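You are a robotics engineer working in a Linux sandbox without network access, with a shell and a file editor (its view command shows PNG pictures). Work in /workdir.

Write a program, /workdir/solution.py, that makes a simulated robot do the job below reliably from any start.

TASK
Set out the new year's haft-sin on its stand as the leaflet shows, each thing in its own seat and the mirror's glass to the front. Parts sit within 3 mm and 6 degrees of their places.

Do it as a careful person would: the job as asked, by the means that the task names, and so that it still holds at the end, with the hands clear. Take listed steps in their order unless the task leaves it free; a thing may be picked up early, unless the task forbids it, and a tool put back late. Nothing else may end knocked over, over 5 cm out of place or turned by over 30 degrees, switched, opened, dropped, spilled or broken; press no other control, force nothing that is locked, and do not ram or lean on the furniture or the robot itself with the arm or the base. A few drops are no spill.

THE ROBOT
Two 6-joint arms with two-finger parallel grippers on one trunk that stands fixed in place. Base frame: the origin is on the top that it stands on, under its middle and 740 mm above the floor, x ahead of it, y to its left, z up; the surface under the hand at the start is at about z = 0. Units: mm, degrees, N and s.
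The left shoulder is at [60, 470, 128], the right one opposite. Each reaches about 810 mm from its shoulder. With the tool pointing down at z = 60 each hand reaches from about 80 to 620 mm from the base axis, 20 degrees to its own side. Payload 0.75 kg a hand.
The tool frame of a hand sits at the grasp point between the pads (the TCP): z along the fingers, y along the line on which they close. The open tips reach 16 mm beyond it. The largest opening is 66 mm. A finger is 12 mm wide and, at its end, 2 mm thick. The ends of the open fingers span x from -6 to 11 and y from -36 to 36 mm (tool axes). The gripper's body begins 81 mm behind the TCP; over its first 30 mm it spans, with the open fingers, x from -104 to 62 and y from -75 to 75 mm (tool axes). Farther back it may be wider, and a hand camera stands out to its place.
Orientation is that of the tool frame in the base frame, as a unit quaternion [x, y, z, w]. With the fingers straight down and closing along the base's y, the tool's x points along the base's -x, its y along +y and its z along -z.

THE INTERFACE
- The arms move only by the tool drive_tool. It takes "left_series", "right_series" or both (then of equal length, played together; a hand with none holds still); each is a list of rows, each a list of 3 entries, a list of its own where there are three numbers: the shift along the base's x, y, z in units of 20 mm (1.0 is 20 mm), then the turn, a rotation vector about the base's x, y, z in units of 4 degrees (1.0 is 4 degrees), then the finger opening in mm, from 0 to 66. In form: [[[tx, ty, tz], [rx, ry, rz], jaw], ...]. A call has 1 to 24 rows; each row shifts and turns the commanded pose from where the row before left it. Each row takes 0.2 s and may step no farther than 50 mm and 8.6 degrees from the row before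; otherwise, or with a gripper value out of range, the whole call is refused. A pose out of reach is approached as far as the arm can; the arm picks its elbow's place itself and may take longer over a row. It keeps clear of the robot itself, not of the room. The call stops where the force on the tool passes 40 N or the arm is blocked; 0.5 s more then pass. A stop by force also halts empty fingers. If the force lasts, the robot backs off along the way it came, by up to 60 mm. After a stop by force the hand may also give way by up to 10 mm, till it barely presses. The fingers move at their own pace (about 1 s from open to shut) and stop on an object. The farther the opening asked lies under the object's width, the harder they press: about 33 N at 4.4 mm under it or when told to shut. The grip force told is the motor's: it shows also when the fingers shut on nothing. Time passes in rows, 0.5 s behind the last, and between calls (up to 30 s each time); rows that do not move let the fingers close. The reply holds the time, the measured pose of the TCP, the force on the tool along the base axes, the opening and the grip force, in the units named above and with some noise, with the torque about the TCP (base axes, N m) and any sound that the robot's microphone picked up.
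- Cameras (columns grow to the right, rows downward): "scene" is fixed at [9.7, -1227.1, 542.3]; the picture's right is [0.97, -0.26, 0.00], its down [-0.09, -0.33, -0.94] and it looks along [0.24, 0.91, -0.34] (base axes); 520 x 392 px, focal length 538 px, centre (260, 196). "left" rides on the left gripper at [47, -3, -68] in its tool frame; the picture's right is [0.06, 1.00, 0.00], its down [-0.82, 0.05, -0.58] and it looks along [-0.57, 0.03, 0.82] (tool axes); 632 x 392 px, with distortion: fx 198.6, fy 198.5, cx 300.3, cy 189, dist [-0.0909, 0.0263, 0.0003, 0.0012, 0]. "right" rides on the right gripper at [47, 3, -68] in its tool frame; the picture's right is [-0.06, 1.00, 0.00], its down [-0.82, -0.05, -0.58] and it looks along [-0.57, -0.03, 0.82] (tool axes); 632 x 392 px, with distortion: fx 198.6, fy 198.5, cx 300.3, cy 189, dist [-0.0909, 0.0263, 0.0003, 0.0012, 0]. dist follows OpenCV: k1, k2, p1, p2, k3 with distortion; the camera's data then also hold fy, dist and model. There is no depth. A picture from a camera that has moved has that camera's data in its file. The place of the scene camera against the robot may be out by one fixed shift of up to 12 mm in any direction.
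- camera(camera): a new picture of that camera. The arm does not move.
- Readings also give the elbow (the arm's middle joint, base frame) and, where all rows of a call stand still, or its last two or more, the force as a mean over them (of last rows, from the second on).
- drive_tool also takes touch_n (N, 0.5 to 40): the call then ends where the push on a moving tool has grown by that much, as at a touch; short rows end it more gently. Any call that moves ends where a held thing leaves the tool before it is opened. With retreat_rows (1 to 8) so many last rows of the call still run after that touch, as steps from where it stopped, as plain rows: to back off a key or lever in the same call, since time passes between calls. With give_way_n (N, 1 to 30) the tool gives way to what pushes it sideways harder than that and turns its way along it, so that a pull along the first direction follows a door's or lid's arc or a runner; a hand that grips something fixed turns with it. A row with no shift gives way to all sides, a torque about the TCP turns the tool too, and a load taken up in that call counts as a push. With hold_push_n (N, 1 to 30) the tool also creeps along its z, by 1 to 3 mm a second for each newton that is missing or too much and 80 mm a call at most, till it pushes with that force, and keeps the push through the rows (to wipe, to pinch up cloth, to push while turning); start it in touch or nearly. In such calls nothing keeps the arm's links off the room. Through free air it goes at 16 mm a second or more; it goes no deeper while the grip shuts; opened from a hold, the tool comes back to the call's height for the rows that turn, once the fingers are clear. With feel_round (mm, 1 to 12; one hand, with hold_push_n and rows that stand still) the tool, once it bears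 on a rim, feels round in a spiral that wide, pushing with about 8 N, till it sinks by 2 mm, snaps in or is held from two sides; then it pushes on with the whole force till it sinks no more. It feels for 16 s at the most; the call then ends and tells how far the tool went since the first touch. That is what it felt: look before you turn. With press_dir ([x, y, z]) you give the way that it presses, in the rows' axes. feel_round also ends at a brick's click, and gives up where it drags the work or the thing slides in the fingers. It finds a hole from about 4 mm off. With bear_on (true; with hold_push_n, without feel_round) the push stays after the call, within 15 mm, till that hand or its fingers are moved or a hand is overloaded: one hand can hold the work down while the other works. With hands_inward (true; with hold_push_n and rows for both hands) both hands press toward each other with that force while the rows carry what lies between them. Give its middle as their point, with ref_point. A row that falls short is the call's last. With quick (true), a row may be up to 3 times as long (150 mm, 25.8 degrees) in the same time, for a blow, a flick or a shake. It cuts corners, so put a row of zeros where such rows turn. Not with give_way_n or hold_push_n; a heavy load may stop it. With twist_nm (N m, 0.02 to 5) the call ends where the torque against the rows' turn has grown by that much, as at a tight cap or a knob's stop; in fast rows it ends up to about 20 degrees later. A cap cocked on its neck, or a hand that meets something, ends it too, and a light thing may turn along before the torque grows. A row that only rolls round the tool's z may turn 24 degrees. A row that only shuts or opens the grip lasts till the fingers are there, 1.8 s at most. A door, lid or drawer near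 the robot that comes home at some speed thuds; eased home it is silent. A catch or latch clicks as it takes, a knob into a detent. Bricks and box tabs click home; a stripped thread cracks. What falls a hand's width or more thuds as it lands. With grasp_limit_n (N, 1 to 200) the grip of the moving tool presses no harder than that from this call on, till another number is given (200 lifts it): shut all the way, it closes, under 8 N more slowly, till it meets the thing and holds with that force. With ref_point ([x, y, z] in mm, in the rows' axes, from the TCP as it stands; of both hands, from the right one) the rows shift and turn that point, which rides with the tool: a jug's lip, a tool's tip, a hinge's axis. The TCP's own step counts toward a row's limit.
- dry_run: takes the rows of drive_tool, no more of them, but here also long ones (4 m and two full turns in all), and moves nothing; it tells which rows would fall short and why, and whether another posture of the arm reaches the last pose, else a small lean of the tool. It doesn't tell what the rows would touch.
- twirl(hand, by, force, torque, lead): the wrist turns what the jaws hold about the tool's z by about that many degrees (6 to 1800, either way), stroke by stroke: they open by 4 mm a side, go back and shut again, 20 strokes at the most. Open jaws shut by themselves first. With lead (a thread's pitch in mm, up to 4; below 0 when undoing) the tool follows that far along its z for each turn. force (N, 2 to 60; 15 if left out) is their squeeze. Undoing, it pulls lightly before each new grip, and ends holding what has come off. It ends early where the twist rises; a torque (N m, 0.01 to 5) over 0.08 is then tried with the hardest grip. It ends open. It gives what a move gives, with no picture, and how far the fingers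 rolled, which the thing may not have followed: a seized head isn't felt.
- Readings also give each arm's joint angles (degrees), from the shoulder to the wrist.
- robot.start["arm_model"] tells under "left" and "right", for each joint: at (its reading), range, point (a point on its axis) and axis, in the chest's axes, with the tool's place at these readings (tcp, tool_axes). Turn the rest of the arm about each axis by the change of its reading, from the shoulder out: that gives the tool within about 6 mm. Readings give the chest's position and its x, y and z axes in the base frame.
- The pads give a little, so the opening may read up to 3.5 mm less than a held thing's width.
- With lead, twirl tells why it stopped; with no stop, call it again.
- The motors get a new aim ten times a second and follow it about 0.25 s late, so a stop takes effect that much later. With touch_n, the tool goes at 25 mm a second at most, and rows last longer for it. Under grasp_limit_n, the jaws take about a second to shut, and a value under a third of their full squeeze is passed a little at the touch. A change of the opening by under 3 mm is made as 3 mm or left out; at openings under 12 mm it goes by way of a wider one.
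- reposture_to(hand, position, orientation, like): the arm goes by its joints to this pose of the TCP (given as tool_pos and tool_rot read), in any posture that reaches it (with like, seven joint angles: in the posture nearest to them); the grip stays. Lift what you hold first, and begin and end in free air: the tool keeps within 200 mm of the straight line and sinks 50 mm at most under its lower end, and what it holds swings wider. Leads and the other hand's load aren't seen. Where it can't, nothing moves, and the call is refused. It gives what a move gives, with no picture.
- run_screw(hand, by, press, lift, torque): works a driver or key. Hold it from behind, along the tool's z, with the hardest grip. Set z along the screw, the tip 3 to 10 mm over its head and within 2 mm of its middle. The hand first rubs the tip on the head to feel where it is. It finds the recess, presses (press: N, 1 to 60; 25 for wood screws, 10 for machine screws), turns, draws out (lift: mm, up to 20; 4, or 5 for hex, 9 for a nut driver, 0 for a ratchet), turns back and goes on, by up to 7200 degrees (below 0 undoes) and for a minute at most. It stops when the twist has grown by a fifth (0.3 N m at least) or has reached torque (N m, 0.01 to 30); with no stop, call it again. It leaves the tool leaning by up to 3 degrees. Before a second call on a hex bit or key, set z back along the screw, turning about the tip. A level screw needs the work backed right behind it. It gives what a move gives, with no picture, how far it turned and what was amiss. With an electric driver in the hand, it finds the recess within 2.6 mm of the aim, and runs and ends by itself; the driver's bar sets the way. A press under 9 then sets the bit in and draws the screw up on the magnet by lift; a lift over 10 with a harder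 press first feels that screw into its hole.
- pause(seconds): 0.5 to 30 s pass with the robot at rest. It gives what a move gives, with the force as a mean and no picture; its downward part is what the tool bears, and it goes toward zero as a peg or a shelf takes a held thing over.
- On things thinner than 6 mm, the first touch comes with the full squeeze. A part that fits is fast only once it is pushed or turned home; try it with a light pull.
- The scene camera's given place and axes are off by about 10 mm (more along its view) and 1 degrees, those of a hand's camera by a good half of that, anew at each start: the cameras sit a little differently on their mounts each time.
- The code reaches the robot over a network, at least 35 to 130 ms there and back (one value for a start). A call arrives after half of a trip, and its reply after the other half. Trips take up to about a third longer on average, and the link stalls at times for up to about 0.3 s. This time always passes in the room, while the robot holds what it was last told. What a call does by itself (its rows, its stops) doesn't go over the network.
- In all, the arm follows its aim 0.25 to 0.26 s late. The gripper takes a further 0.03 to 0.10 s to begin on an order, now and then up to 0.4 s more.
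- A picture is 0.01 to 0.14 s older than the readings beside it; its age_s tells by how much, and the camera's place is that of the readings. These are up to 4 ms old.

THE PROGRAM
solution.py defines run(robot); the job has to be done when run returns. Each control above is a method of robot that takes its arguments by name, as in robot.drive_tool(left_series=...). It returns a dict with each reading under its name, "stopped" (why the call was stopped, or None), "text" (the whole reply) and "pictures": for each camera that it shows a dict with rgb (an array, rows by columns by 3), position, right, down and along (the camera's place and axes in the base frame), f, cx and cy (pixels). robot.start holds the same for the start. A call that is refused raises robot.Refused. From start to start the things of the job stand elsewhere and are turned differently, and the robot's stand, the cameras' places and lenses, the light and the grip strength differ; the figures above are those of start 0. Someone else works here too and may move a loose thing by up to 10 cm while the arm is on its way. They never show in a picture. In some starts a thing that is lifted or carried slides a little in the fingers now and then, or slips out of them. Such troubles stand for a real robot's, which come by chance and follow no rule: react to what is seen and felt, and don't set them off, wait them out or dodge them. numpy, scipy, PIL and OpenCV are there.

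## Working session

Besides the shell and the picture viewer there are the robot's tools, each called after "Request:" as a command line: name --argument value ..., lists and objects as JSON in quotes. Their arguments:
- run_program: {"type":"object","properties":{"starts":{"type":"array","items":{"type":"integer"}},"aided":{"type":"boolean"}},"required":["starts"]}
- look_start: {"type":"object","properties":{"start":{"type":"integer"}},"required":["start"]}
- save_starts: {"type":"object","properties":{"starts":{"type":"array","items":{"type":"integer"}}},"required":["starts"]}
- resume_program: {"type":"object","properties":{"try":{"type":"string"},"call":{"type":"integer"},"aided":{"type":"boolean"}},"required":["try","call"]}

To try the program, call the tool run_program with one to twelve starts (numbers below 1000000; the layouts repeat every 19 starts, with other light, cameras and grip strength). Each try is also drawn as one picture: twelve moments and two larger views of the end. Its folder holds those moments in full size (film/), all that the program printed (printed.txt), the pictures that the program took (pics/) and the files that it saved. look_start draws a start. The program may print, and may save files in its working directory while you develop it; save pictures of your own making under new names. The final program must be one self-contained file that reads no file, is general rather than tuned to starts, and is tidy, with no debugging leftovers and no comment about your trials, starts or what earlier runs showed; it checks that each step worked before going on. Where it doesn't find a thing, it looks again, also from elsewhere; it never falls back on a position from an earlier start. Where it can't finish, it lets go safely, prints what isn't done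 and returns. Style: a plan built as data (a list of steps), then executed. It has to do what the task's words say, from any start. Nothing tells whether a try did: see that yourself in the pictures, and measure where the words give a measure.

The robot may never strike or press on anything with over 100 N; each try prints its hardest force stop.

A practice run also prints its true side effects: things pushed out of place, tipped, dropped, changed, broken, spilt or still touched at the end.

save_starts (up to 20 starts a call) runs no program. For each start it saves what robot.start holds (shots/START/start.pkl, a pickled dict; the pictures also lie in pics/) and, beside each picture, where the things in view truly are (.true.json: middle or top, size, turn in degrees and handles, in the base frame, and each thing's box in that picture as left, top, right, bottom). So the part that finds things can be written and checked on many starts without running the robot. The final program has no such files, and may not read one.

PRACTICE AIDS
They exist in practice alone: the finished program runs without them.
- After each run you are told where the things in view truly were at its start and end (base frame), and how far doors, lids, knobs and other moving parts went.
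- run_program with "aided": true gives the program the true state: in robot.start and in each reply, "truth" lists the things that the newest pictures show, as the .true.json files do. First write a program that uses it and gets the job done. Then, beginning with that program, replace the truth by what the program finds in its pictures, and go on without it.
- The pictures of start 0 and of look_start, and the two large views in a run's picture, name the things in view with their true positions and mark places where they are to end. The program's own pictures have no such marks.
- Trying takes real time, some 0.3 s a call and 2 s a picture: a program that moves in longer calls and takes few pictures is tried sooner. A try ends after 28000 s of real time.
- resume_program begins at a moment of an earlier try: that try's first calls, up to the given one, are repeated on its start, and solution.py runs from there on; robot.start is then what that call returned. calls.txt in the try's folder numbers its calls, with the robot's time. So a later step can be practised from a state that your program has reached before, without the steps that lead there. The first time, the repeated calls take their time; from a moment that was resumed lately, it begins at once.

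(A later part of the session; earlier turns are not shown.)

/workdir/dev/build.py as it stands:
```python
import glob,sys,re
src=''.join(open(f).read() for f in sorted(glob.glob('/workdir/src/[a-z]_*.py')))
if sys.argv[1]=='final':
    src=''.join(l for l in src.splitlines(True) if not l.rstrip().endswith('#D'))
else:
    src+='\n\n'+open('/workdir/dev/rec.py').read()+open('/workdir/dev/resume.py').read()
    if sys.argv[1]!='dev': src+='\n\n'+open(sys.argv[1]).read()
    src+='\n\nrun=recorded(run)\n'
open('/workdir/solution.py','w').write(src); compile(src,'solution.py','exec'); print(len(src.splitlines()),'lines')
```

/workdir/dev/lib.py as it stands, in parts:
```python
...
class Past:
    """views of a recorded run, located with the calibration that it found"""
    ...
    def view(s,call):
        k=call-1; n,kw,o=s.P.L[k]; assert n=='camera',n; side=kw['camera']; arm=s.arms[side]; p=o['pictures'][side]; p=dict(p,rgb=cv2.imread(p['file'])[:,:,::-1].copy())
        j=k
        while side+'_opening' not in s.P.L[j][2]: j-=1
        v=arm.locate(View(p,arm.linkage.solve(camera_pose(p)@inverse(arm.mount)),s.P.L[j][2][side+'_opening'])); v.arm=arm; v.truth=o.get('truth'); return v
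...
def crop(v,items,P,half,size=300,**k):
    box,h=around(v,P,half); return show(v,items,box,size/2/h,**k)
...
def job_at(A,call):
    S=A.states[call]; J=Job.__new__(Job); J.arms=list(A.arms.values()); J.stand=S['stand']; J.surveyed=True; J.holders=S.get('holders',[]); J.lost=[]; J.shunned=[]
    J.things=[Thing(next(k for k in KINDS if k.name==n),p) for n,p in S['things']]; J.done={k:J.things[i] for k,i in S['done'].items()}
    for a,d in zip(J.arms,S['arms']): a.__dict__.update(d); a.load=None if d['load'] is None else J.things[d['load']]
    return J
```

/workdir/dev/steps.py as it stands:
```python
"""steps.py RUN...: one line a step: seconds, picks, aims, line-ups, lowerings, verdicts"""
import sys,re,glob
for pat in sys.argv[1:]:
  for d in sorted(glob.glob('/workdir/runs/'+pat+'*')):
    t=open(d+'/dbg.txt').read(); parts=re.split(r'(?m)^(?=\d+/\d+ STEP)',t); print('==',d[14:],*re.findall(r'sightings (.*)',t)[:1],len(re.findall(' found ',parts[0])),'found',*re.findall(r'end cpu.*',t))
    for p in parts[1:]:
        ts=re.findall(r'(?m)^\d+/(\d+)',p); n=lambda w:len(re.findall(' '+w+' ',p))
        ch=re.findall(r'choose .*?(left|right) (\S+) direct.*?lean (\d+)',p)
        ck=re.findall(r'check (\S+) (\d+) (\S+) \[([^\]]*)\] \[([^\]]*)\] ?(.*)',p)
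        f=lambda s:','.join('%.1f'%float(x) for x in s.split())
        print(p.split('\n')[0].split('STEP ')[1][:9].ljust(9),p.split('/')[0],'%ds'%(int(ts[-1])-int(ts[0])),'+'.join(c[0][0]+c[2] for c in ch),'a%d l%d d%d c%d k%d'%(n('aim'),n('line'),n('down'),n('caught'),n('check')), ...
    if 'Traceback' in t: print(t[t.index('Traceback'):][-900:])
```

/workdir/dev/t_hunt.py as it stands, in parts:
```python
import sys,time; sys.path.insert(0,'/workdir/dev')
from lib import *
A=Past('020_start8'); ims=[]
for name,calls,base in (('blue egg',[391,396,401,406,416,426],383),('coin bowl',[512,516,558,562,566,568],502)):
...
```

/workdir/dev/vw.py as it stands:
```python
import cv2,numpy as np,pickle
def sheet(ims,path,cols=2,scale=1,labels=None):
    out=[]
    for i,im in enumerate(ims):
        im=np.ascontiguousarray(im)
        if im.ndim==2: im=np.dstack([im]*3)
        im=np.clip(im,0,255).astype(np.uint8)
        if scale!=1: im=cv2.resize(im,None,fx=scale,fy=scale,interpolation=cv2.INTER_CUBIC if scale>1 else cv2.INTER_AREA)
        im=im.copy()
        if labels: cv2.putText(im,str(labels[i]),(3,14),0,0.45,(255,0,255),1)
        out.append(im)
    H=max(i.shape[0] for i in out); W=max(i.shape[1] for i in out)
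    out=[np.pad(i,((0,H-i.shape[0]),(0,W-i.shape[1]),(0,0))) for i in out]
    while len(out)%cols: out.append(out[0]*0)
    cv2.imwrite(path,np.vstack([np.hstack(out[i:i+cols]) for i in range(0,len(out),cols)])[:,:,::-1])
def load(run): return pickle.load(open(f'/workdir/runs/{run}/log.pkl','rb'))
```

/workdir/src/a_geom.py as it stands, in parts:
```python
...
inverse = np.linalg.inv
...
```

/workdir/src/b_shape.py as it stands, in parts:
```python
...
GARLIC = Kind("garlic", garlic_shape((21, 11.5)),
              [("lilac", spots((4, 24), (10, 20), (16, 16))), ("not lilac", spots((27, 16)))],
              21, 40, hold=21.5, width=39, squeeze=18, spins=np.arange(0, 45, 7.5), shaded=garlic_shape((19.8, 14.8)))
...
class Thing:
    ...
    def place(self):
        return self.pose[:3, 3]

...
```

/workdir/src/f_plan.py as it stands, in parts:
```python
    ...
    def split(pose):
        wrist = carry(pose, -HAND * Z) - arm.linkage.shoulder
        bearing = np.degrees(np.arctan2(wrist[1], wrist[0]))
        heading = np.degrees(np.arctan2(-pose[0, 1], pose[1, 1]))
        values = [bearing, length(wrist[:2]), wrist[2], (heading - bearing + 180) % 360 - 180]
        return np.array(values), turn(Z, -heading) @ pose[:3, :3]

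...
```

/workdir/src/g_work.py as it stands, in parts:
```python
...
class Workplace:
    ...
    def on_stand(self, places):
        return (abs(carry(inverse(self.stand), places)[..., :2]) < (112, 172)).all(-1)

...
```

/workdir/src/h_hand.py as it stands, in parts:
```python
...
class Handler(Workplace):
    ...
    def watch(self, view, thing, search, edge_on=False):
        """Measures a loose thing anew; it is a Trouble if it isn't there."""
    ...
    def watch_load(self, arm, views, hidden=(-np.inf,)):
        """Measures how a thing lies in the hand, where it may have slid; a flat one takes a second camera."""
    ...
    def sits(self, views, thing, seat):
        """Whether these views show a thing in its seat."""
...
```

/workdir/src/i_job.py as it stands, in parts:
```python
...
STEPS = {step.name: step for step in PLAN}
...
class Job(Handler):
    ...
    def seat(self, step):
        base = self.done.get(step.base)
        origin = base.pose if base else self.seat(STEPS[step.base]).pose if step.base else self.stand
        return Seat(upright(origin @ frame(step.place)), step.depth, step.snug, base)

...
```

```bash
cd /workdir; cat > dev/t_gar.py <<'E'
import sys,time; sys.path.insert(0,'/workdir/dev')
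from lib import *
ims=[]
for run in ('020_start8','020_start9','020_start4'):
    A=Past(run); t=A.txt; i=t.rindex('STEP garlic'); i=[m.start() for m in re.finditer('STEP garlic True',t)][0]; seg=t[i:t.index('STEP',i+10)]
    cs=[(int(l.split('/')[0]),l.split()[1]) for l in seg.splitlines()[1:] if re.search(r'  (watch|load|check) ',l)][:10]
    print(run,cs); fg=None; views=[]
    for c,w in cs:
        J=job_at(A,c); th=next(t for t in J.things if t.kind is GARLIC); v=A.view(c); t0=time.time(); arm=v.arm; seat=J.seat(STEPS['garlic'])
        if w=='watch': J.watch(v,th,10 if not views else 3); pose=th.pose; views=[1]
        if w=='load':
            if fg is None: arm.grip=inverse(arm.tool)@pose if 0 else arm.grip
            J.watch_load(arm,[v],seat.hidden if arm.load.place[2]<40 and J.on_stand(arm.load.place) else (-np.inf,)); fg=1; views=[]
        if w=='check': views.append(v); print(J.sits(views,th,seat))
        print(c,w,'%.1fs'%(time.time()-t0))
        ims.append(crop(v,[(GARLIC.shape if w=='load' else GARLIC.shaded,th.pose)],th.middle,35,size=190))
    ims+=[ims[0]*0]*(-len(ims)%10)
sheet(ims,'v/a.png',10)
E
python dev/t_gar.py | cut -c1-200
```

```text
020_start8 [(897, 'watch'), (899, 'watch'), (903, 'load'), (906, 'load'), (910, 'load'), (912, 'load'), (916, 'check'), (918, 'check'), (920, 'check')]
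  watch garlic 0.94 63 0.78 [-0.58  4.1   2.36  0.03  0.01 23.07] [ 430.56 -209.32    4.73] 
897 watch 0.7s
  watch garlic 0.59 48 0.77 [-0.39 -0.36  0.08  0.   -0.   16.64] [ 431.29 -209.15    3.1 ] 
899 watch 0.7s
  load 0.89 71 20/21 [ -0.91   0.03  -0.69   0.04  -0.29 -22.64] [2.32 0.03 9.3 ] 
903 load 1.0s
  load 0.92 73 44/49 [ -2.57  -0.19   3.22   0.31  -0.97 -22.82] [ 2.48 -0.56  8.4 ] 
906 load 1.0s
  load 0.88 72 49/53 [ -2.66   0.22   3.53   0.48  -0.85 -22.81] [ 2.73 -0.25  8.07] 
910 load 1.1s
  load 0.60 40 30/41 [ -3.19   0.18   4.39   0.63  -0.55 -24.02] [ 2.25 -0.23  8.99] 
912 load 1.0s
  check 0.99 68 58/58 [-0.3   1.83 -0.06  0.14  0.01 25.5 ] [-0.33  1.92 -0.38 -0.18 -0.97 24.25] 
True
916 check 1.1s
  check 0.90 133 100/100 [-0.3   1.85  0.18  0.19 -0.08 25.2 ] [-0.36  1.79  0.38  1.02 -1.25 24.53] 
True
918 check 1.7s
  check 0.84 149 114/118 [-0.29  1.85  0.13  0.21 -0.01 25.21] [-0.4   1.68  0.68  2.36 -1.89 25.36] 
True
920 check 2.5s
020_start9 [(627, 'watch'), (629, 'watch'), (633, 'load'), (636, 'load'), (642, 'load'), (645, 'load'), (647, 'load'), (651, 'check'), (653, 'check'), (655, 'check')]
  watch garlic 0.87 53 0.75 [-0.61  2.22  1.36  0.06  0.05 14.69] [ 355.08 -260.52    4.62] 
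627 watch 0.3s
  watch garlic 0.92 67 0.79 [-1.   -2.1   1.98  0.   -0.01 14.85] [ 355.1  -260.84    5.64] 
629 watch 0.7s
  load 0.92 67 32/28 [ -1.11   0.47  -0.41  -0.09   0.16 -14.89] [2.54 0.47 9.97] 
633 load 1.1s
  load 0.94 68 50/53 [ -0.18   0.04   0.6   -0.08   0.07 -14.76] [2.44 0.35 9.67] 
636 load 0.8s
  load 0.49 37 29/51 [ -2.82   0.34   4.47  -2.78   0.68 -13.82] [2.61 0.85 9.5 ] 
642 load 1.1s
  load 0.51 39 32/56 [ -2.99   0.14   4.99  -2.55  -0.34 -13.97] [2.79 0.91 9.57] 
645 load 1.2s
  load 0.46 25 18/30 [ -3.45   0.3    5.07  -1.25   1.34 -14.01] [2.33 1.03 9.67] 
647 load 0.5s
  check 1.00 62 49/48 [ 0.01  1.79  0.15  0.09 -0.01 12.22] [-0.06  1.82  0.13  0.42 -0.65 12.49] 
True
651 check 0.5s
  check 0.98 109 89/90 [-0.12  1.67  0.39  0.02  0.07 11.06] [ 0.03  1.82  0.54 -1.57  2.8  11.24] 
True
653 check 1.6s
  check 0.95 130 105/102 [-0.09  1.64  0.4   0.04  0.15 11.07] [ 0.1   1.82  0.4  -1.73  3.65 12.48] 
True
655 check 1.0s
020_start4 [(571, 'watch'), (573, 'watch'), (577, 'load'), (579, 'load'), (583, 'load'), (587, 'load'), (589, 'load'), (593, 'check'), (595, 'check'), (597, 'check')]
  watch garlic 0.71 39 0.93 [-0.34 -0.62 -2.17 -0.    0.   15.44] [157.66   1.38  -2.17] 
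571 watch 0.4s
  watch garlic 0.68 41 0.94 [ 0.16 -0.1  -1.3  -0.   -0.   13.21] [157.45   1.68  -2.44] 
573 watch 0.3s
  load 0.52 33 14/22 [ -3.49  -0.02   7.66  -0.37  -0.4  -22.44] [-0.79 -0.02 17.49] 
577 load 1.1s
  load 0.93 56 38/38 [ -0.99  -0.35   0.75   0.     0.14 -14.74] [ 2.6  -0.29  9.69] 
579 load 0.9s
  load 0.93 56 37/38 [ -2.03  -0.28  -0.69  -0.01   0.01 -14.69] [ 2.7  -0.37  9.47] 
583 load 0.9s
  load 0.93 57 39/39 [ -2.94   0.04  -0.64  -0.04  -0.03 -14.67] [ 2.38 -0.42  9.48] 
587 load 1.0s
  load 0.50 26 17/32 [ -3.77  -0.46   5.53   0.61   3.15 -14.26] [ 2.89 -0.49  9.61] 
589 load 0.8s
  check 0.98 55 42/42 [-0.7   1.31 -0.09  0.09  0.06 13.42] [-0.67  1.53 -0.67 -0.43 -1.23 10.87] 
True
593 check 1.0s
  check 0.98 102 74/72 [-0.61  1.34 -0.05  0.04  0.01 11.49] [-0.7   1.55 -0.5  -0.52 -1.86 11.17] 
True
595 check 1.3s
  check 0.90 118 85/81 [-0.59  1.29  0.03  0.03 -0.01 11.34] [-0.55  1.35 -0.18  0.74  0.93 13.37] 
True
597 check 2.1s
```

View /workdir/v/a.png

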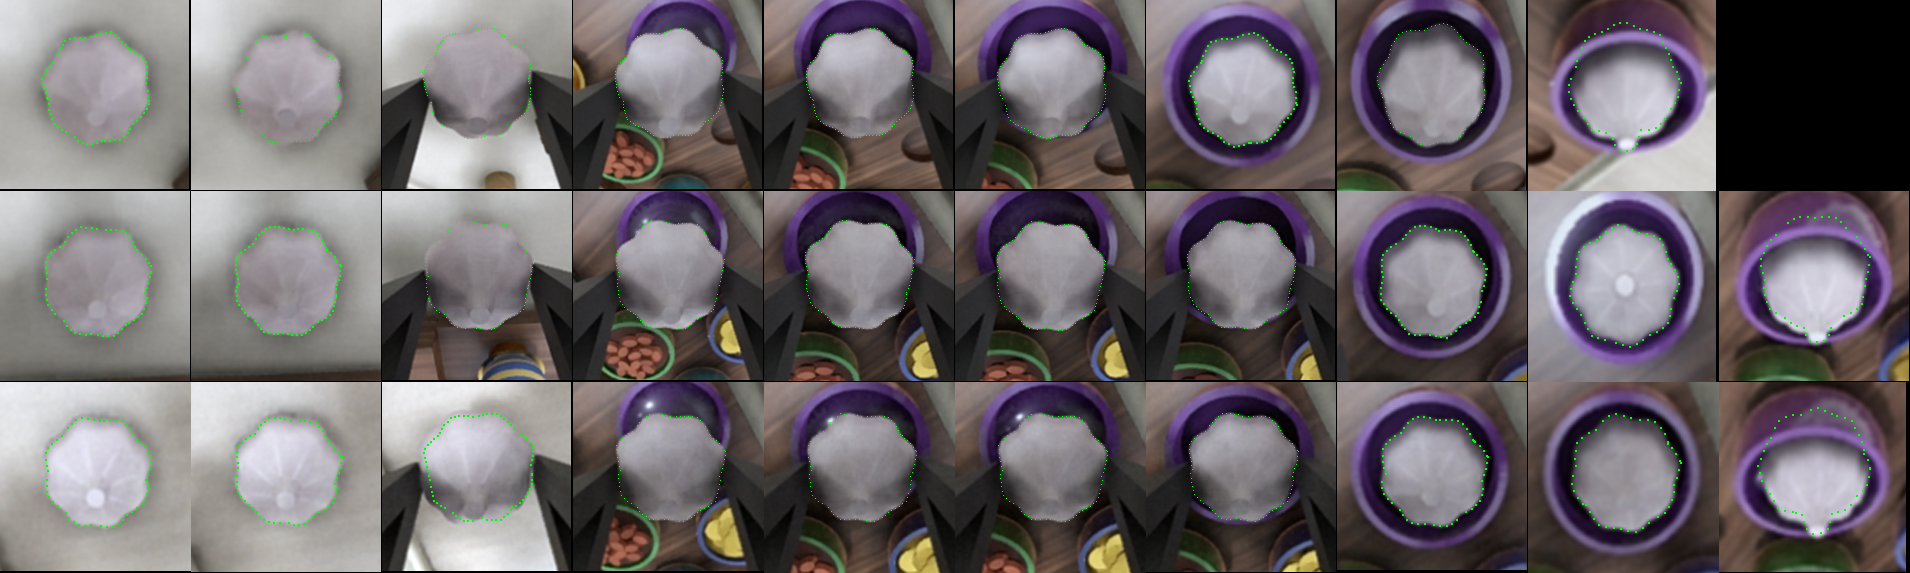

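```bash
cd /workdir; python dev/build.py dev; rm -rf old/src_024; cp -r src old/src_024
```

```text
1984 lines
```

Request:
run_program --starts '[1,8,10,6]' --aided true

```text
start 1: the program ran to its end; ended at 1058 s after 583 calls; force stops 0; side effects: none; picture: runs/024_start1/film.png
truly, at the start (base frame, mm): white sumac bowl middle [137.0, -113.0, 21.0], turned -33.0 degrees; small yellow bowl middle [134.0, 339.0, 17.0], turned -120.0 degrees; blue coin bowl middle [399.0, 420.0, 25.0], turned -115.0 degrees; small purple bowl middle [143.0, -294.0, 17.0], turned 154.0 degrees; pink pudding bowl middle [422.0, -248.0, 23.0], turned -175.0 degrees; teal sprout bowl middle [243.0, 340.0, 37.0], turned 58.0 degrees; green oleaster bowl middle [280.0, -127.0, 27.0], turned 137.0 degrees; small red apple middle [508.0, 410.0, 26.0], turned 113.0 degrees; garlic bulb middle [435.0, -112.0, 26.0], turned -90.0 degrees; red wooden egg middle [351.0, 548.0, 24.0], turned 155.0 degrees; blue wooden egg middle [513.0, 268.0, 30.0], turned 124.0 degrees; arched mirror middle [505.0, -175.0, 81.0], turned -90.0 degrees; brass candlestick middle [510.0, 348.0, 40.0], turned 8.0 degrees; red candle middle [510.0, 35.0, 49.0], turned -90.0 degrees; red candle middle [510.0, -35.0, 49.0], turned -90.0 degrees; haft-sin stand middle [336.0, 110.0, 24.0], turned -90.0 degrees
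truly, at the end (base frame, mm): white sumac bowl middle [262.0, 223.0, 36.0], turned 4.0 degrees; small yellow bowl middle [261.0, 148.0, 32.0], turned -118.0 degrees; blue coin bowl middle [262.0, 72.0, 34.0], turned 103.0 degrees; small purple bowl middle [261.0, -5.0, 32.0], turned 123.0 degrees; pink pudding bowl middle [331.0, 185.0, 32.0], turned -101.0 degrees; teal sprout bowl middle [332.0, 109.0, 46.0], turned -35.0 degrees; green oleaster bowl middle [332.0, 33.0, 36.0], turned 134.0 degrees; small red apple middle [262.0, 148.0, 46.0], turned 95.0 degrees; garlic bulb middle [260.0, -7.0, 47.0], turned -71.0 degrees; red wooden egg middle [336.0, 251.0, 53.0], turned 168.0 degrees; blue wooden egg middle [336.0, -32.0, 53.0], turned 69.0 degrees; arched mirror middle [412.0, 110.0, 102.0], turned -90.0 degrees; brass candlestick middle [413.0, 231.0, 67.0], turned 8.0 degrees; red candle middle [413.0, 232.0, 127.0], turned -79.0 degrees; brass candlestick middle [413.0, -12.0, 67.0], turned 141.0 degrees; red candle middle [413.0, -12.0, 127.0], turned -101.0 degrees
The haft-sin is set out.

start 8: the program ran to its end; ended at 1099 s after 587 calls; force stops 0; side effects: none; picture: runs/024_start8/film.png
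truly, at the start (base frame, mm): white sumac bowl middle [445.0, -299.0, 27.0], turned -111.0 degrees; blue coin bowl middle [158.0, 331.0, 19.0], turned -73.0 degrees; small purple bowl middle [324.0, -388.0, 19.0], turned 147.0 degrees; pink pudding bowl middle [246.0, -211.0, 23.0], turned -26.0 degrees; teal sprout bowl middle [265.0, 235.0, 37.0], turned -90.0 degrees; green oleaster bowl middle [355.0, -215.0, 27.0], turned -90.0 degrees; small red apple middle [168.0, 148.0, 20.0], turned 72.0 degrees; garlic bulb middle [426.0, -216.0, 26.0], turned -135.0 degrees; red wooden egg middle [337.0, 223.0, 30.0], turned 132.0 degrees; blue wooden egg middle [301.0, 339.0, 30.0], turned 79.0 degrees; arched mirror middle [505.0, -275.0, 81.0], turned -90.0 degrees; brass candlestick middle [443.0, 463.0, 34.0], turned 179.0 degrees; red candle middle [510.0, -65.0, 49.0], turned -90.0 degrees; brass candlestick middle [512.0, 7.0, 40.0], turned -149.0 degrees; red candle middle [510.0, -135.0, 49.0], turned -90.0 degrees; haft-sin stand middle [336.0, 10.0, 24.0], turned -90.0 degrees
truly, at the end (base frame, mm): white sumac bowl middle [261.0, 124.0, 36.0], turned -106.0 degrees; small yellow bowl middle [261.0, 49.0, 32.0], turned -32.0 degrees; blue coin bowl middle [262.0, -28.0, 34.0], turned -33.0 degrees; small purple bowl middle [261.0, -105.0, 32.0], turned 154.0 degrees; pink pudding bowl middle [333.0, 87.0, 32.0], turned -56.0 degrees; teal sprout bowl middle [332.0, 11.0, 46.0], turned -130.0 degrees; green oleaster bowl middle [332.0, -66.0, 36.0], turned 20.0 degrees; small red apple middle [261.0, 49.0, 46.0], turned 82.0 degrees; garlic bulb middle [261.0, -105.0, 47.0], turned -108.0 degrees; red wooden egg middle [336.0, 152.0, 53.0], turned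 110.0 degrees; blue wooden egg middle [336.0, -132.0, 53.0], turned 10.0 degrees; arched mirror middle [412.0, 11.0, 102.0], turned -90.0 degrees; brass candlestick middle [413.0, -111.0, 67.0], turned 85.0 degrees; red candle middle [412.0, 133.0, 127.0], turned -103.0 degrees; brass candlestick middle [412.0, 133.0, 67.0], turned 117.0 degrees; red candle middle [413.0, -111.0, 127.0], turned -80.0 degrees
left candlestick: the candlestick wasn't gripped
left candlestick: the candlestick isn't where it was
sprout bowl: the sprout bowl isn't where it was
The haft-sin is set out.

start 10: the program ran to its end; ended at 1039 s after 563 calls; force stops 0; side effects: none; picture: runs/024_start10/film.png
truly, at the start (base frame, mm): white sumac bowl middle [151.0, -86.0, 21.0], turned -131.0 degrees; small yellow bowl middle [125.0, 158.0, 17.0], turned 100.0 degrees; blue coin bowl middle [483.0, 555.0, 19.0], turned 136.0 degrees; small purple bowl middle [319.0, -309.0, 17.0], turned 20.0 degrees; pink pudding bowl middle [424.0, -235.0, 23.0], turned 109.0 degrees; teal sprout bowl middle [382.0, 421.0, 37.0], turned 44.0 degrees; green oleaster bowl middle [282.0, -112.0, 27.0], turned -32.0 degrees; small red apple middle [86.0, 296.0, 20.0], turned -174.0 degrees; garlic bulb middle [446.0, -113.0, 26.0], turned 44.0 degrees; red wooden egg middle [261.0, 401.0, 30.0], turned 120.0 degrees; blue wooden egg middle [357.0, 321.0, 30.0], turned -25.0 degrees; arched mirror middle [505.0, -175.0, 81.0], turned -90.0 degrees; brass candlestick middle [525.0, 301.0, 40.0], turned -23.0 degrees; red candle middle [510.0, 35.0, 49.0], turned -90.0 degrees; brass candlestick middle [501.0, 356.0, 40.0], turned 100.0 degrees; red candle middle [510.0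, -35.0, 49.0], turned -90.0 degrees
truly, at the end (base frame, mm): white sumac bowl middle [261.0, 225.0, 36.0], turned -94.0 degrees; small yellow bowl middle [262.0, 149.0, 32.0], turned 119.0 degrees; blue coin bowl middle [261.0, 73.0, 34.0], turned -15.0 degrees; small purple bowl middle [261.0, -4.0, 32.0], turned 19.0 degrees; pink pudding bowl middle [331.0, 186.0, 32.0], turned -163.0 degrees; teal sprout bowl middle [331.0, 111.0, 46.0], turned -74.0 degrees; green oleaster bowl middle [332.0, 35.0, 36.0], turned -25.0 degrees; small red apple middle [264.0, 147.0, 46.0], turned -147.0 degrees; garlic bulb middle [260.0, -5.0, 47.0], turned 52.0 degrees; red wooden egg middle [336.0, 252.0, 53.0], turned 79.0 degrees; blue wooden egg middle [336.0, -32.0, 53.0], turned -12.0 degrees; arched mirror middle [412.0, 110.0, 102.0], turned -90.0 degrees; brass candlestick middle [413.0, 231.0, 67.0], turned -26.0 degrees; red candle middle [413.0, 231.0, 127.0], turned -89.0 degrees; brass candlestick middle [412.0, -13.0, 67.0], turned 71.0 degrees; red candle middle [412.0, -13.0, 127.0], turned -99.0 degrees
The haft-sin is set out.

start 6: the program ran to its end; ended at 959 s after 533 calls; force stops 0; side effects: none; picture: runs/024_start6/film.png
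truly, at the start (base frame, mm): white sumac bowl middle [129.0, -31.0, 21.0], turned 2.0 degrees; small yellow bowl middle [265.0, 380.0, 23.0], turned -90.0 degrees; blue coin bowl middle [356.0, 416.0, 25.0], turned 40.0 degrees; small purple bowl middle [53.0, -219.0, 17.0], turned -48.0 degrees; pink pudding bowl middle [312.0, -381.0, 17.0], turned -15.0 degrees; teal sprout bowl middle [117.0, 290.0, 31.0], turned 40.0 degrees; green oleaster bowl middle [355.0, -165.0, 27.0], turned -90.0 degrees; garlic bulb middle [412.0, -250.0, 26.0], turned -1.0 degrees; red wooden egg middle [470.0, 375.0, 33.0], turned -90.0 degrees; blue wooden egg middle [322.0, 308.0, 30.0], turned -84.0 degrees; arched mirror middle [505.0, -225.0, 81.0], turned -90.0 degrees; brass candlestick middle [396.0, 519.0, 34.0], turned -100.0 degrees; red candle middle [510.0, -15.0, 49.0], turned -90.0 degrees; brass candlestick middle [532.0, 86.0, 40.0], turned 105.0 degrees; red candle middle [510.0, -85.0, 49.0], turned -90.0 degrees; haft-sin stand middle [336.0, 60.0, 24.0], turned -90.0 degrees
truly, at the end (base frame, mm): white sumac bowl middle [262.0, 174.0, 36.0], turned 60.0 degrees; small yellow bowl middle [262.0, 98.0, 32.0], turned -131.0 degrees; blue coin bowl middle [263.0, 21.0, 34.0], turned -94.0 degrees; small purple bowl middle [261.0, -55.0, 32.0], turned -114.0 degrees; pink pudding bowl middle [332.0, 136.0, 32.0], turned 101.0 degrees; teal sprout bowl middle [332.0, 61.0, 46.0], turned -12.0 degrees; green oleaster bowl middle [331.0, -15.0, 36.0], turned -80.0 degrees; small red apple middle [262.0, 97.0, 46.0], turned -69.0 degrees; garlic bulb middle [260.0, -56.0, 47.0], turned 27.0 degrees; red wooden egg middle [336.0, 202.0, 53.0], turned -139.0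 degrees; blue wooden egg middle [336.0, -82.0, 53.0], turned -65.0 degrees; arched mirror middle [412.0, 60.0, 102.0], turned -90.0 degrees; brass candlestick middle [413.0, -63.0, 67.0], turned -123.0 degrees; red candle middle [413.0, 181.0, 127.0], turned -97.0 degrees; brass candlestick middle [413.0, 181.0, 67.0], turned 94.0 degrees; red candle middle [413.0, -63.0, 127.0], turned -80.0 degrees
The haft-sin is set out.
```

```bash
cd /workdir; python dev/steps.py 024 | cut -c1-200
```

```text
== 024_start1 [(14, 6), (13, 6)] 16 found end cpu 159.74
blue egg  77 69s l10 a2 l4 d1 c0 k0
left cand 99 35s l5 a2 l3 d1 c0 k1 0.83 91/94 [0.7,-0.9,1.3,-0.5,-0.5,0.3] T 413,232,33 t0
right can 120 57s r20 a3 l16 d1 c0 k1 0.89 99/100 [1.5,1.7,0.1,0.2,-0.4,0.2] T 413,-11,33 t0
left cand 157 61s l30 a3 l19 d1 c0 k1 0.97 53/53 [0.6,0.2,-1.6,0.2,0.5,-0.0] T 413,232,84 t0
right can 196 46s r30 a2 l7 d1 c0 k1 1.00 54/54 [-0.6,-0.7,-0.6,-0.8,0.6,0.0] T 413,-11,84 t0
mirror Tr 223 58s r50 a2 l7 d1 c0 k1 0.96 166/167 [-0.2,-0.6,-0.1,0.1,-0.4,0.5] T 412,110,27 t0
oleaster  257 55s r15 a3 l12 d1 c0 k1 0.99 202/201 [-0.4,-0.2,0.2,0.1,-0.3,0.1] T 332,34,15 t0
sprout bo 291 47s l10 a2 l3 d1 c0 k1 0.99 85/91 [-0.3,-0.9,0.5,1.4,-0.3,0.5] T 332,109,15 t0
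pudding b 315 109s r10+l15 a5 l18 d2 c0 k1 0.97 207/206 [-0.8,-0.3,0.8,0.1,-0.4,-0.8] T 331,186,15 t0
blue egg  374 45s r5 a2 l5 d1 c0 k1 0.90 87/90 [0.3,-0.0,1.2,0.4,1.3,-0.0] T 336,-32,28 t2
red egg T 399 42s l0 a2 l2 d1 c0 k1 0.64 75/74 [0.5,0.1,-1.3,-0.3,-0.6,-0.1] T 336,251,28 t1
purple bo 421 42s r5 a3 l8 d1 c0 k1 0.98 240/240 [-1.1,-0.7,0.3,0.0,-0.4,0.0] T 261,-5,15 t0
coin bowl 448 50s l0 a2 l4 d1 c0 k1 0.92 200/202 [0.3,-0.0,0.6,1.0,-0.7,0.1] T 262,72,15 t0
yellow bo 473 34s l0 a2 l3 d1 c0 k1 0.89 209/211 [-0.3,-0.0,0.3,-0.9,0.1,0.1] T 261,148,15 t0
sumac bow 494 47s l15 a3 l9 d1 c0 k1 0.96 209/210 [-0.6,-0.3,1.2,-0.3,0.2,0.3] T 262,223,15 t0
garlic Tr 524 45s r5 a2 l5 d1 c0 k1 0.92 40/34 [-0.5,-1.3,-2.4,-3.6,-1.8,40.6] T 260,-7,26 t1
apple Tru 548 46s l5 a2 l3 d1 c0 k1 0.80 55/66 [-0.1,0.2,2.3,2.0,2.2,0.2] T 262,148,27 t0
review    571 38s  a0 l0 d0 c0 k16 0.77 134/135 [0.9,-0.1,0.4,-1.4,-1.3,-0.2] T 262,148,27 t0
== 024_start10 [(14, 6), (12, 6)] 16 found end cpu 159.60
left cand 77 81s l5 a3 l13 d1 c0 k1 0.88 85/87 [0.8,-1.0,1.3,-1.2,-0.0,0.3] T 413,232,33 t0
right can 109 39s l20 a2 l6 d1 c0 k1 0.90 92/95 [0.9,-2.0,-0.1,-1.0,-0.8,-0.1] T 412,-13,33 t0
left cand 134 35s l30 a3 l5 d1 c0 k1 0.98 47/49 [-1.3,0.5,-0.1,1.1,1.1,-0.0] T 413,231,84 t0
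right can 157 47s r30 a2 l7 d1 c0 k1 0.98 57/58 [-1.0,-0.1,-0.2,-0.8,0.7,0.0] T 412,-13,84 t0
mirror Tr 184 113s r50 a6 l30 d2 c1 k1 0.91 142/143 [-0.3,0.1,-0.4,-0.2,0.0,-0.1] T 412,110,27 t0
oleaster  251 45s r15 a2 l3 d1 c0 k1 1.00 236/236 [-0.2,0.5,0.2,0.1,-0.3,0.6] T 332,35,15 t0
sprout bo 275 53s l10 a2 l5 d1 c0 k1 1.00 84/91 [-0.9,0.7,0.1,1.0,-0.1,0.2] T 331,111,15 t0
pudding b 301 100s r0+l15 a4 l8 d2 c0 k1 0.98 195/195 [-0.8,-0.1,0.4,-0.4,-0.2,-0.3] T 331,186,15 t0
blue egg  349 44s l15 a2 l4 d1 c0 k1 0.90 96/99 [0.4,-0.3,-0.4,-0.7,-0.8,0.1] T 336,-32,28 t1
red egg T 373 39s l0 a2 l3 d1 c0 k1 0.87 75/76 [-0.2,-0.1,0.4,1.1,-0.5,-0.1] T 336,252,28 t2
purple bo 394 40s r5 a2 l2 d1 c0 k1 0.96 277/277 [-0.6,-0.1,0.3,-0.2,-0.3,-0.1] T 261,-4,15 t0
coin bowl 415 59s l0 a3 l9 d1 c0 k1 0.96 191/193 [-1.1,0.8,0.0,0.6,0.2,-0.5] T 261,73,15 t0
yellow bo 446 41s l0 a3 l10 d1 c0 k1 0.90 192/193 [0.4,0.7,-0.2,-1.2,-0.2,-0.0] T 262,149,15 t0
sumac bow 474 44s l15 a3 l7 d1 c0 k1 0.98 206/206 [-0.2,0.3,-0.1,-0.5,-0.3,0.6] T 261,225,15 t0
garlic Tr 502 48s r5 a2 l7 d1 c0 k1 0.95 43/29 [1.0,0.2,-4.5,-0.4,6.5,6.2] T 260,-5,26 t2
apple Tru 528 41s l0 a2 l4 d1 c0 k1 0.81 52/60 [0.8,-0.7,2.7,2.9,0.8,-0.1] T 264,147,27 t0
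review    551 39s  a0 l0 d0 c0 k16 0.82 147/151 [1.5,-1.9,0.4,-0.2,0.1,-0.0] T 264,147,27 t0
== 024_start6 [(14, 6), (13, 6)] 16 found end cpu 152.91
left cand 78 75s l25 a2 l7 d1 c0 k1 0.86 94/97 [1.8,-2.5,-0.4,-0.9,-0.1,-0.0] T 413,181,33 t0
right can 106 51s l30 a3 l11 d1 c0 k1 0.85 92/98 [2.2,-3.1,-0.9,-0.8,-0.5,-0.1] T 413,-63,33 t0
left cand 138 35s l35 a3 l6 d1 c0 k1 0.98 56/60 [-1.1,1.8,-0.0,1.6,0.9,0.0] T 413,181,84 t0
right can 162 54s r20 a3 l16 d1 c0 k1 0.98 39/40 [-0.1,0.5,-0.7,0.1,0.0,0.0] T 413,-63,84 t0
mirror Tr 197 57s r40 a3 l10 d1 c0 k1 0.95 167/167 [-0.2,0.2,-0.3,0.1,-0.3,0.1] T 412,61,27 t0
oleaster  233 41s r10 a2 l2 d1 c0 k1 0.98 194/195 [-1.0,1.0,0.3,0.0,-0.3,-0.1] T 331,-15,15 t0
sprout bo 255 42s l10 a2 l3 d1 c0 k1 1.00 77/80 [-0.6,0.8,-0.1,-1.9,-2.5,0.1] T 331,61,15 t0
pudding b 278 90s r0+l20 a4 l6 d2 c0 k1 0.99 193/194 [-0.1,-0.0,0.6,-0.1,-0.1,-0.3] T 332,136,15 t0
blue egg  323 43s l25 a2 l4 d1 c0 k1 0.95 124/126 [0.2,-0.3,0.7,-1.6,-0.4,-0.1] T 336,-82,28 t1
red egg T 347 43s l0 a2 l5 d1 c0 k1 0.86 78/81 [0.1,-0.3,0.0,-0.7,2.1,-0.2] T 336,202,28 t1
purple bo 371 42s r0 a2 l4 d1 c0 k1 0.96 233/233 [-0.6,-0.4,0.1,-0.3,-0.4,-0.2] T 261,-54,15 t0
coin bowl 395 50s l0 a2 l4 d1 c0 k1 0.95 202/202 [0.4,-0.9,0.4,0.1,0.2,-0.3] T 263,21,15 t0
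yellow bo 421 40s l0 a2 l3 d1 c0 k1 0.94 208/209 [0.1,-0.0,-0.1,-0.9,-0.1,-0.4] T 262,98,15 t0
sumac bow 443 38s l5 a2 l6 d1 c0 k1 0.97 199/200 [-0.3,-0.6,0.7,-0.5,-0.3,0.3] T 262,174,15 t0
garlic Tr 467 40s r0 a2 l3 d1 c0 k1 0.98 45/45 [-1.6,-1.5,-0.8,-0.1,0.2,-0.5] T 260,-56,25 t3
apple Tru 488 50s l0 a3 l10 d1 c0 k1 0.77 51/59 [-0.4,0.4,2.5,2.0,1.1,0.1] T 262,97,27 t0
review    519 45s  a0 l0 d0 c0 k16 0.77 133/133 [0.2,-0.5,0.7,0.4,-0.3,-0.1] T 262,97,27 t0
== 024_start8 [(14, 6), (13, 6)] 16 found end cpu 177.45
left cand 78 120s l30+l20+l45 a3 l7 d1 c0 k1 0.84 102/107 [0.2,0.5,1.4,0.1,0.1,0.0] T 412,133,33 t0 TROUBLE the candlestick wasn't gripped TROUBLE the candlestick isn't where it was
right can 123 96s l0+r5 a4 l9 d2 c0 k1 0.84 96/99 [0.5,0.6,1.0,-0.5,0.4,-0.2] T 413,-111,33 t0
left cand 174 47s l40 a3 l7 d1 c0 k1 0.96 63/63 [-0.2,1.0,-0.6,0.1,0.1,-0.1] T 412,133,84 t0
right can 202 39s r20 a2 l2 d1 c0 k1 0.96 42/44 [-0.6,-0.3,-1.0,-1.1,0.9,0.0] T 413,-111,84 t0
mirror Tr 223 60s r30 a3 l10 d1 c0 k1 0.94 163/164 [-0.3,0.1,-0.3,0.3,0.0,0.1] T 412,11,27 t0
oleaster  260 48s r5 a2 l3 d1 c0 k1 1.00 201/201 [-0.2,0.2,0.3,0.5,-0.0,0.7] T 332,-66,15 t0
sprout bo 284 54s l15+l15 a2 l6 d1 c0 k1 0.86 149/148 [0.0,0.4,0.6,-0.9,-0.4,-0.6] T 332,11,15 t0 TROUBLE the sprout bowl isn't where it was
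pudding b 312 55s r20 a2 l7 d1 c0 k1 1.00 245/245 [1.0,1.4,0.2,0.1,-0.2,0.4] T 333,87,15 t0
blue egg  342 112s l0+r0 a6 l15 d3 c0 k1 0.80 82/84 [0.3,0.2,-0.8,1.2,-0.3,-0.2] T 336,-132,28 t1
red egg T 403 39s l0 a2 l3 d1 c0 k1 0.93 75/79 [0.2,-0.1,-0.2,-3.7,-0.2,0.0] T 336,152,28 t3
purple bo 425 41s r0 a2 l3 d1 c0 k1 0.95 255/255 [-0.7,-0.7,0.4,-0.2,-0.2,0.4] T 261,-105,15 t0
coin bowl 448 50s l10 a3 l10 d1 c0 k1 0.98 216/217 [0.1,0.3,0.2,-0.0,-0.4,-0.3] T 262,-28,15 t0
yellow bo 478 33s l0 a2 l3 d1 c0 k1 0.91 209/212 [-0.8,0.8,0.0,-0.9,-0.3,0.6] T 261,49,15 t0
sumac bow 499 53s r25 a2 l7 d1 c0 k1 0.97 248/248 [-0.1,0.3,-0.1,-0.1,-0.3,1.5] T 261,124,15 t0
garlic Tr 528 41s r0 a2 l3 d1 c0 k1 0.98 50/50 [-0.3,-0.9,-1.1,0.6,-0.4,-0.9] T 261,-105,27 t0
apple Tru 549 42s l0 a2 l6 d1 c0 k1 0.73 47/58 [-0.9,-0.4,2.9,2.0,0.9,0.3] T 261,49,27 t0
review    573 46s  a0 l0 d0 c0 k16 0.82 148/151 [-0.8,-0.5,0.7,-0.4,0.2,-0.2] T 261,49,27 t0
```

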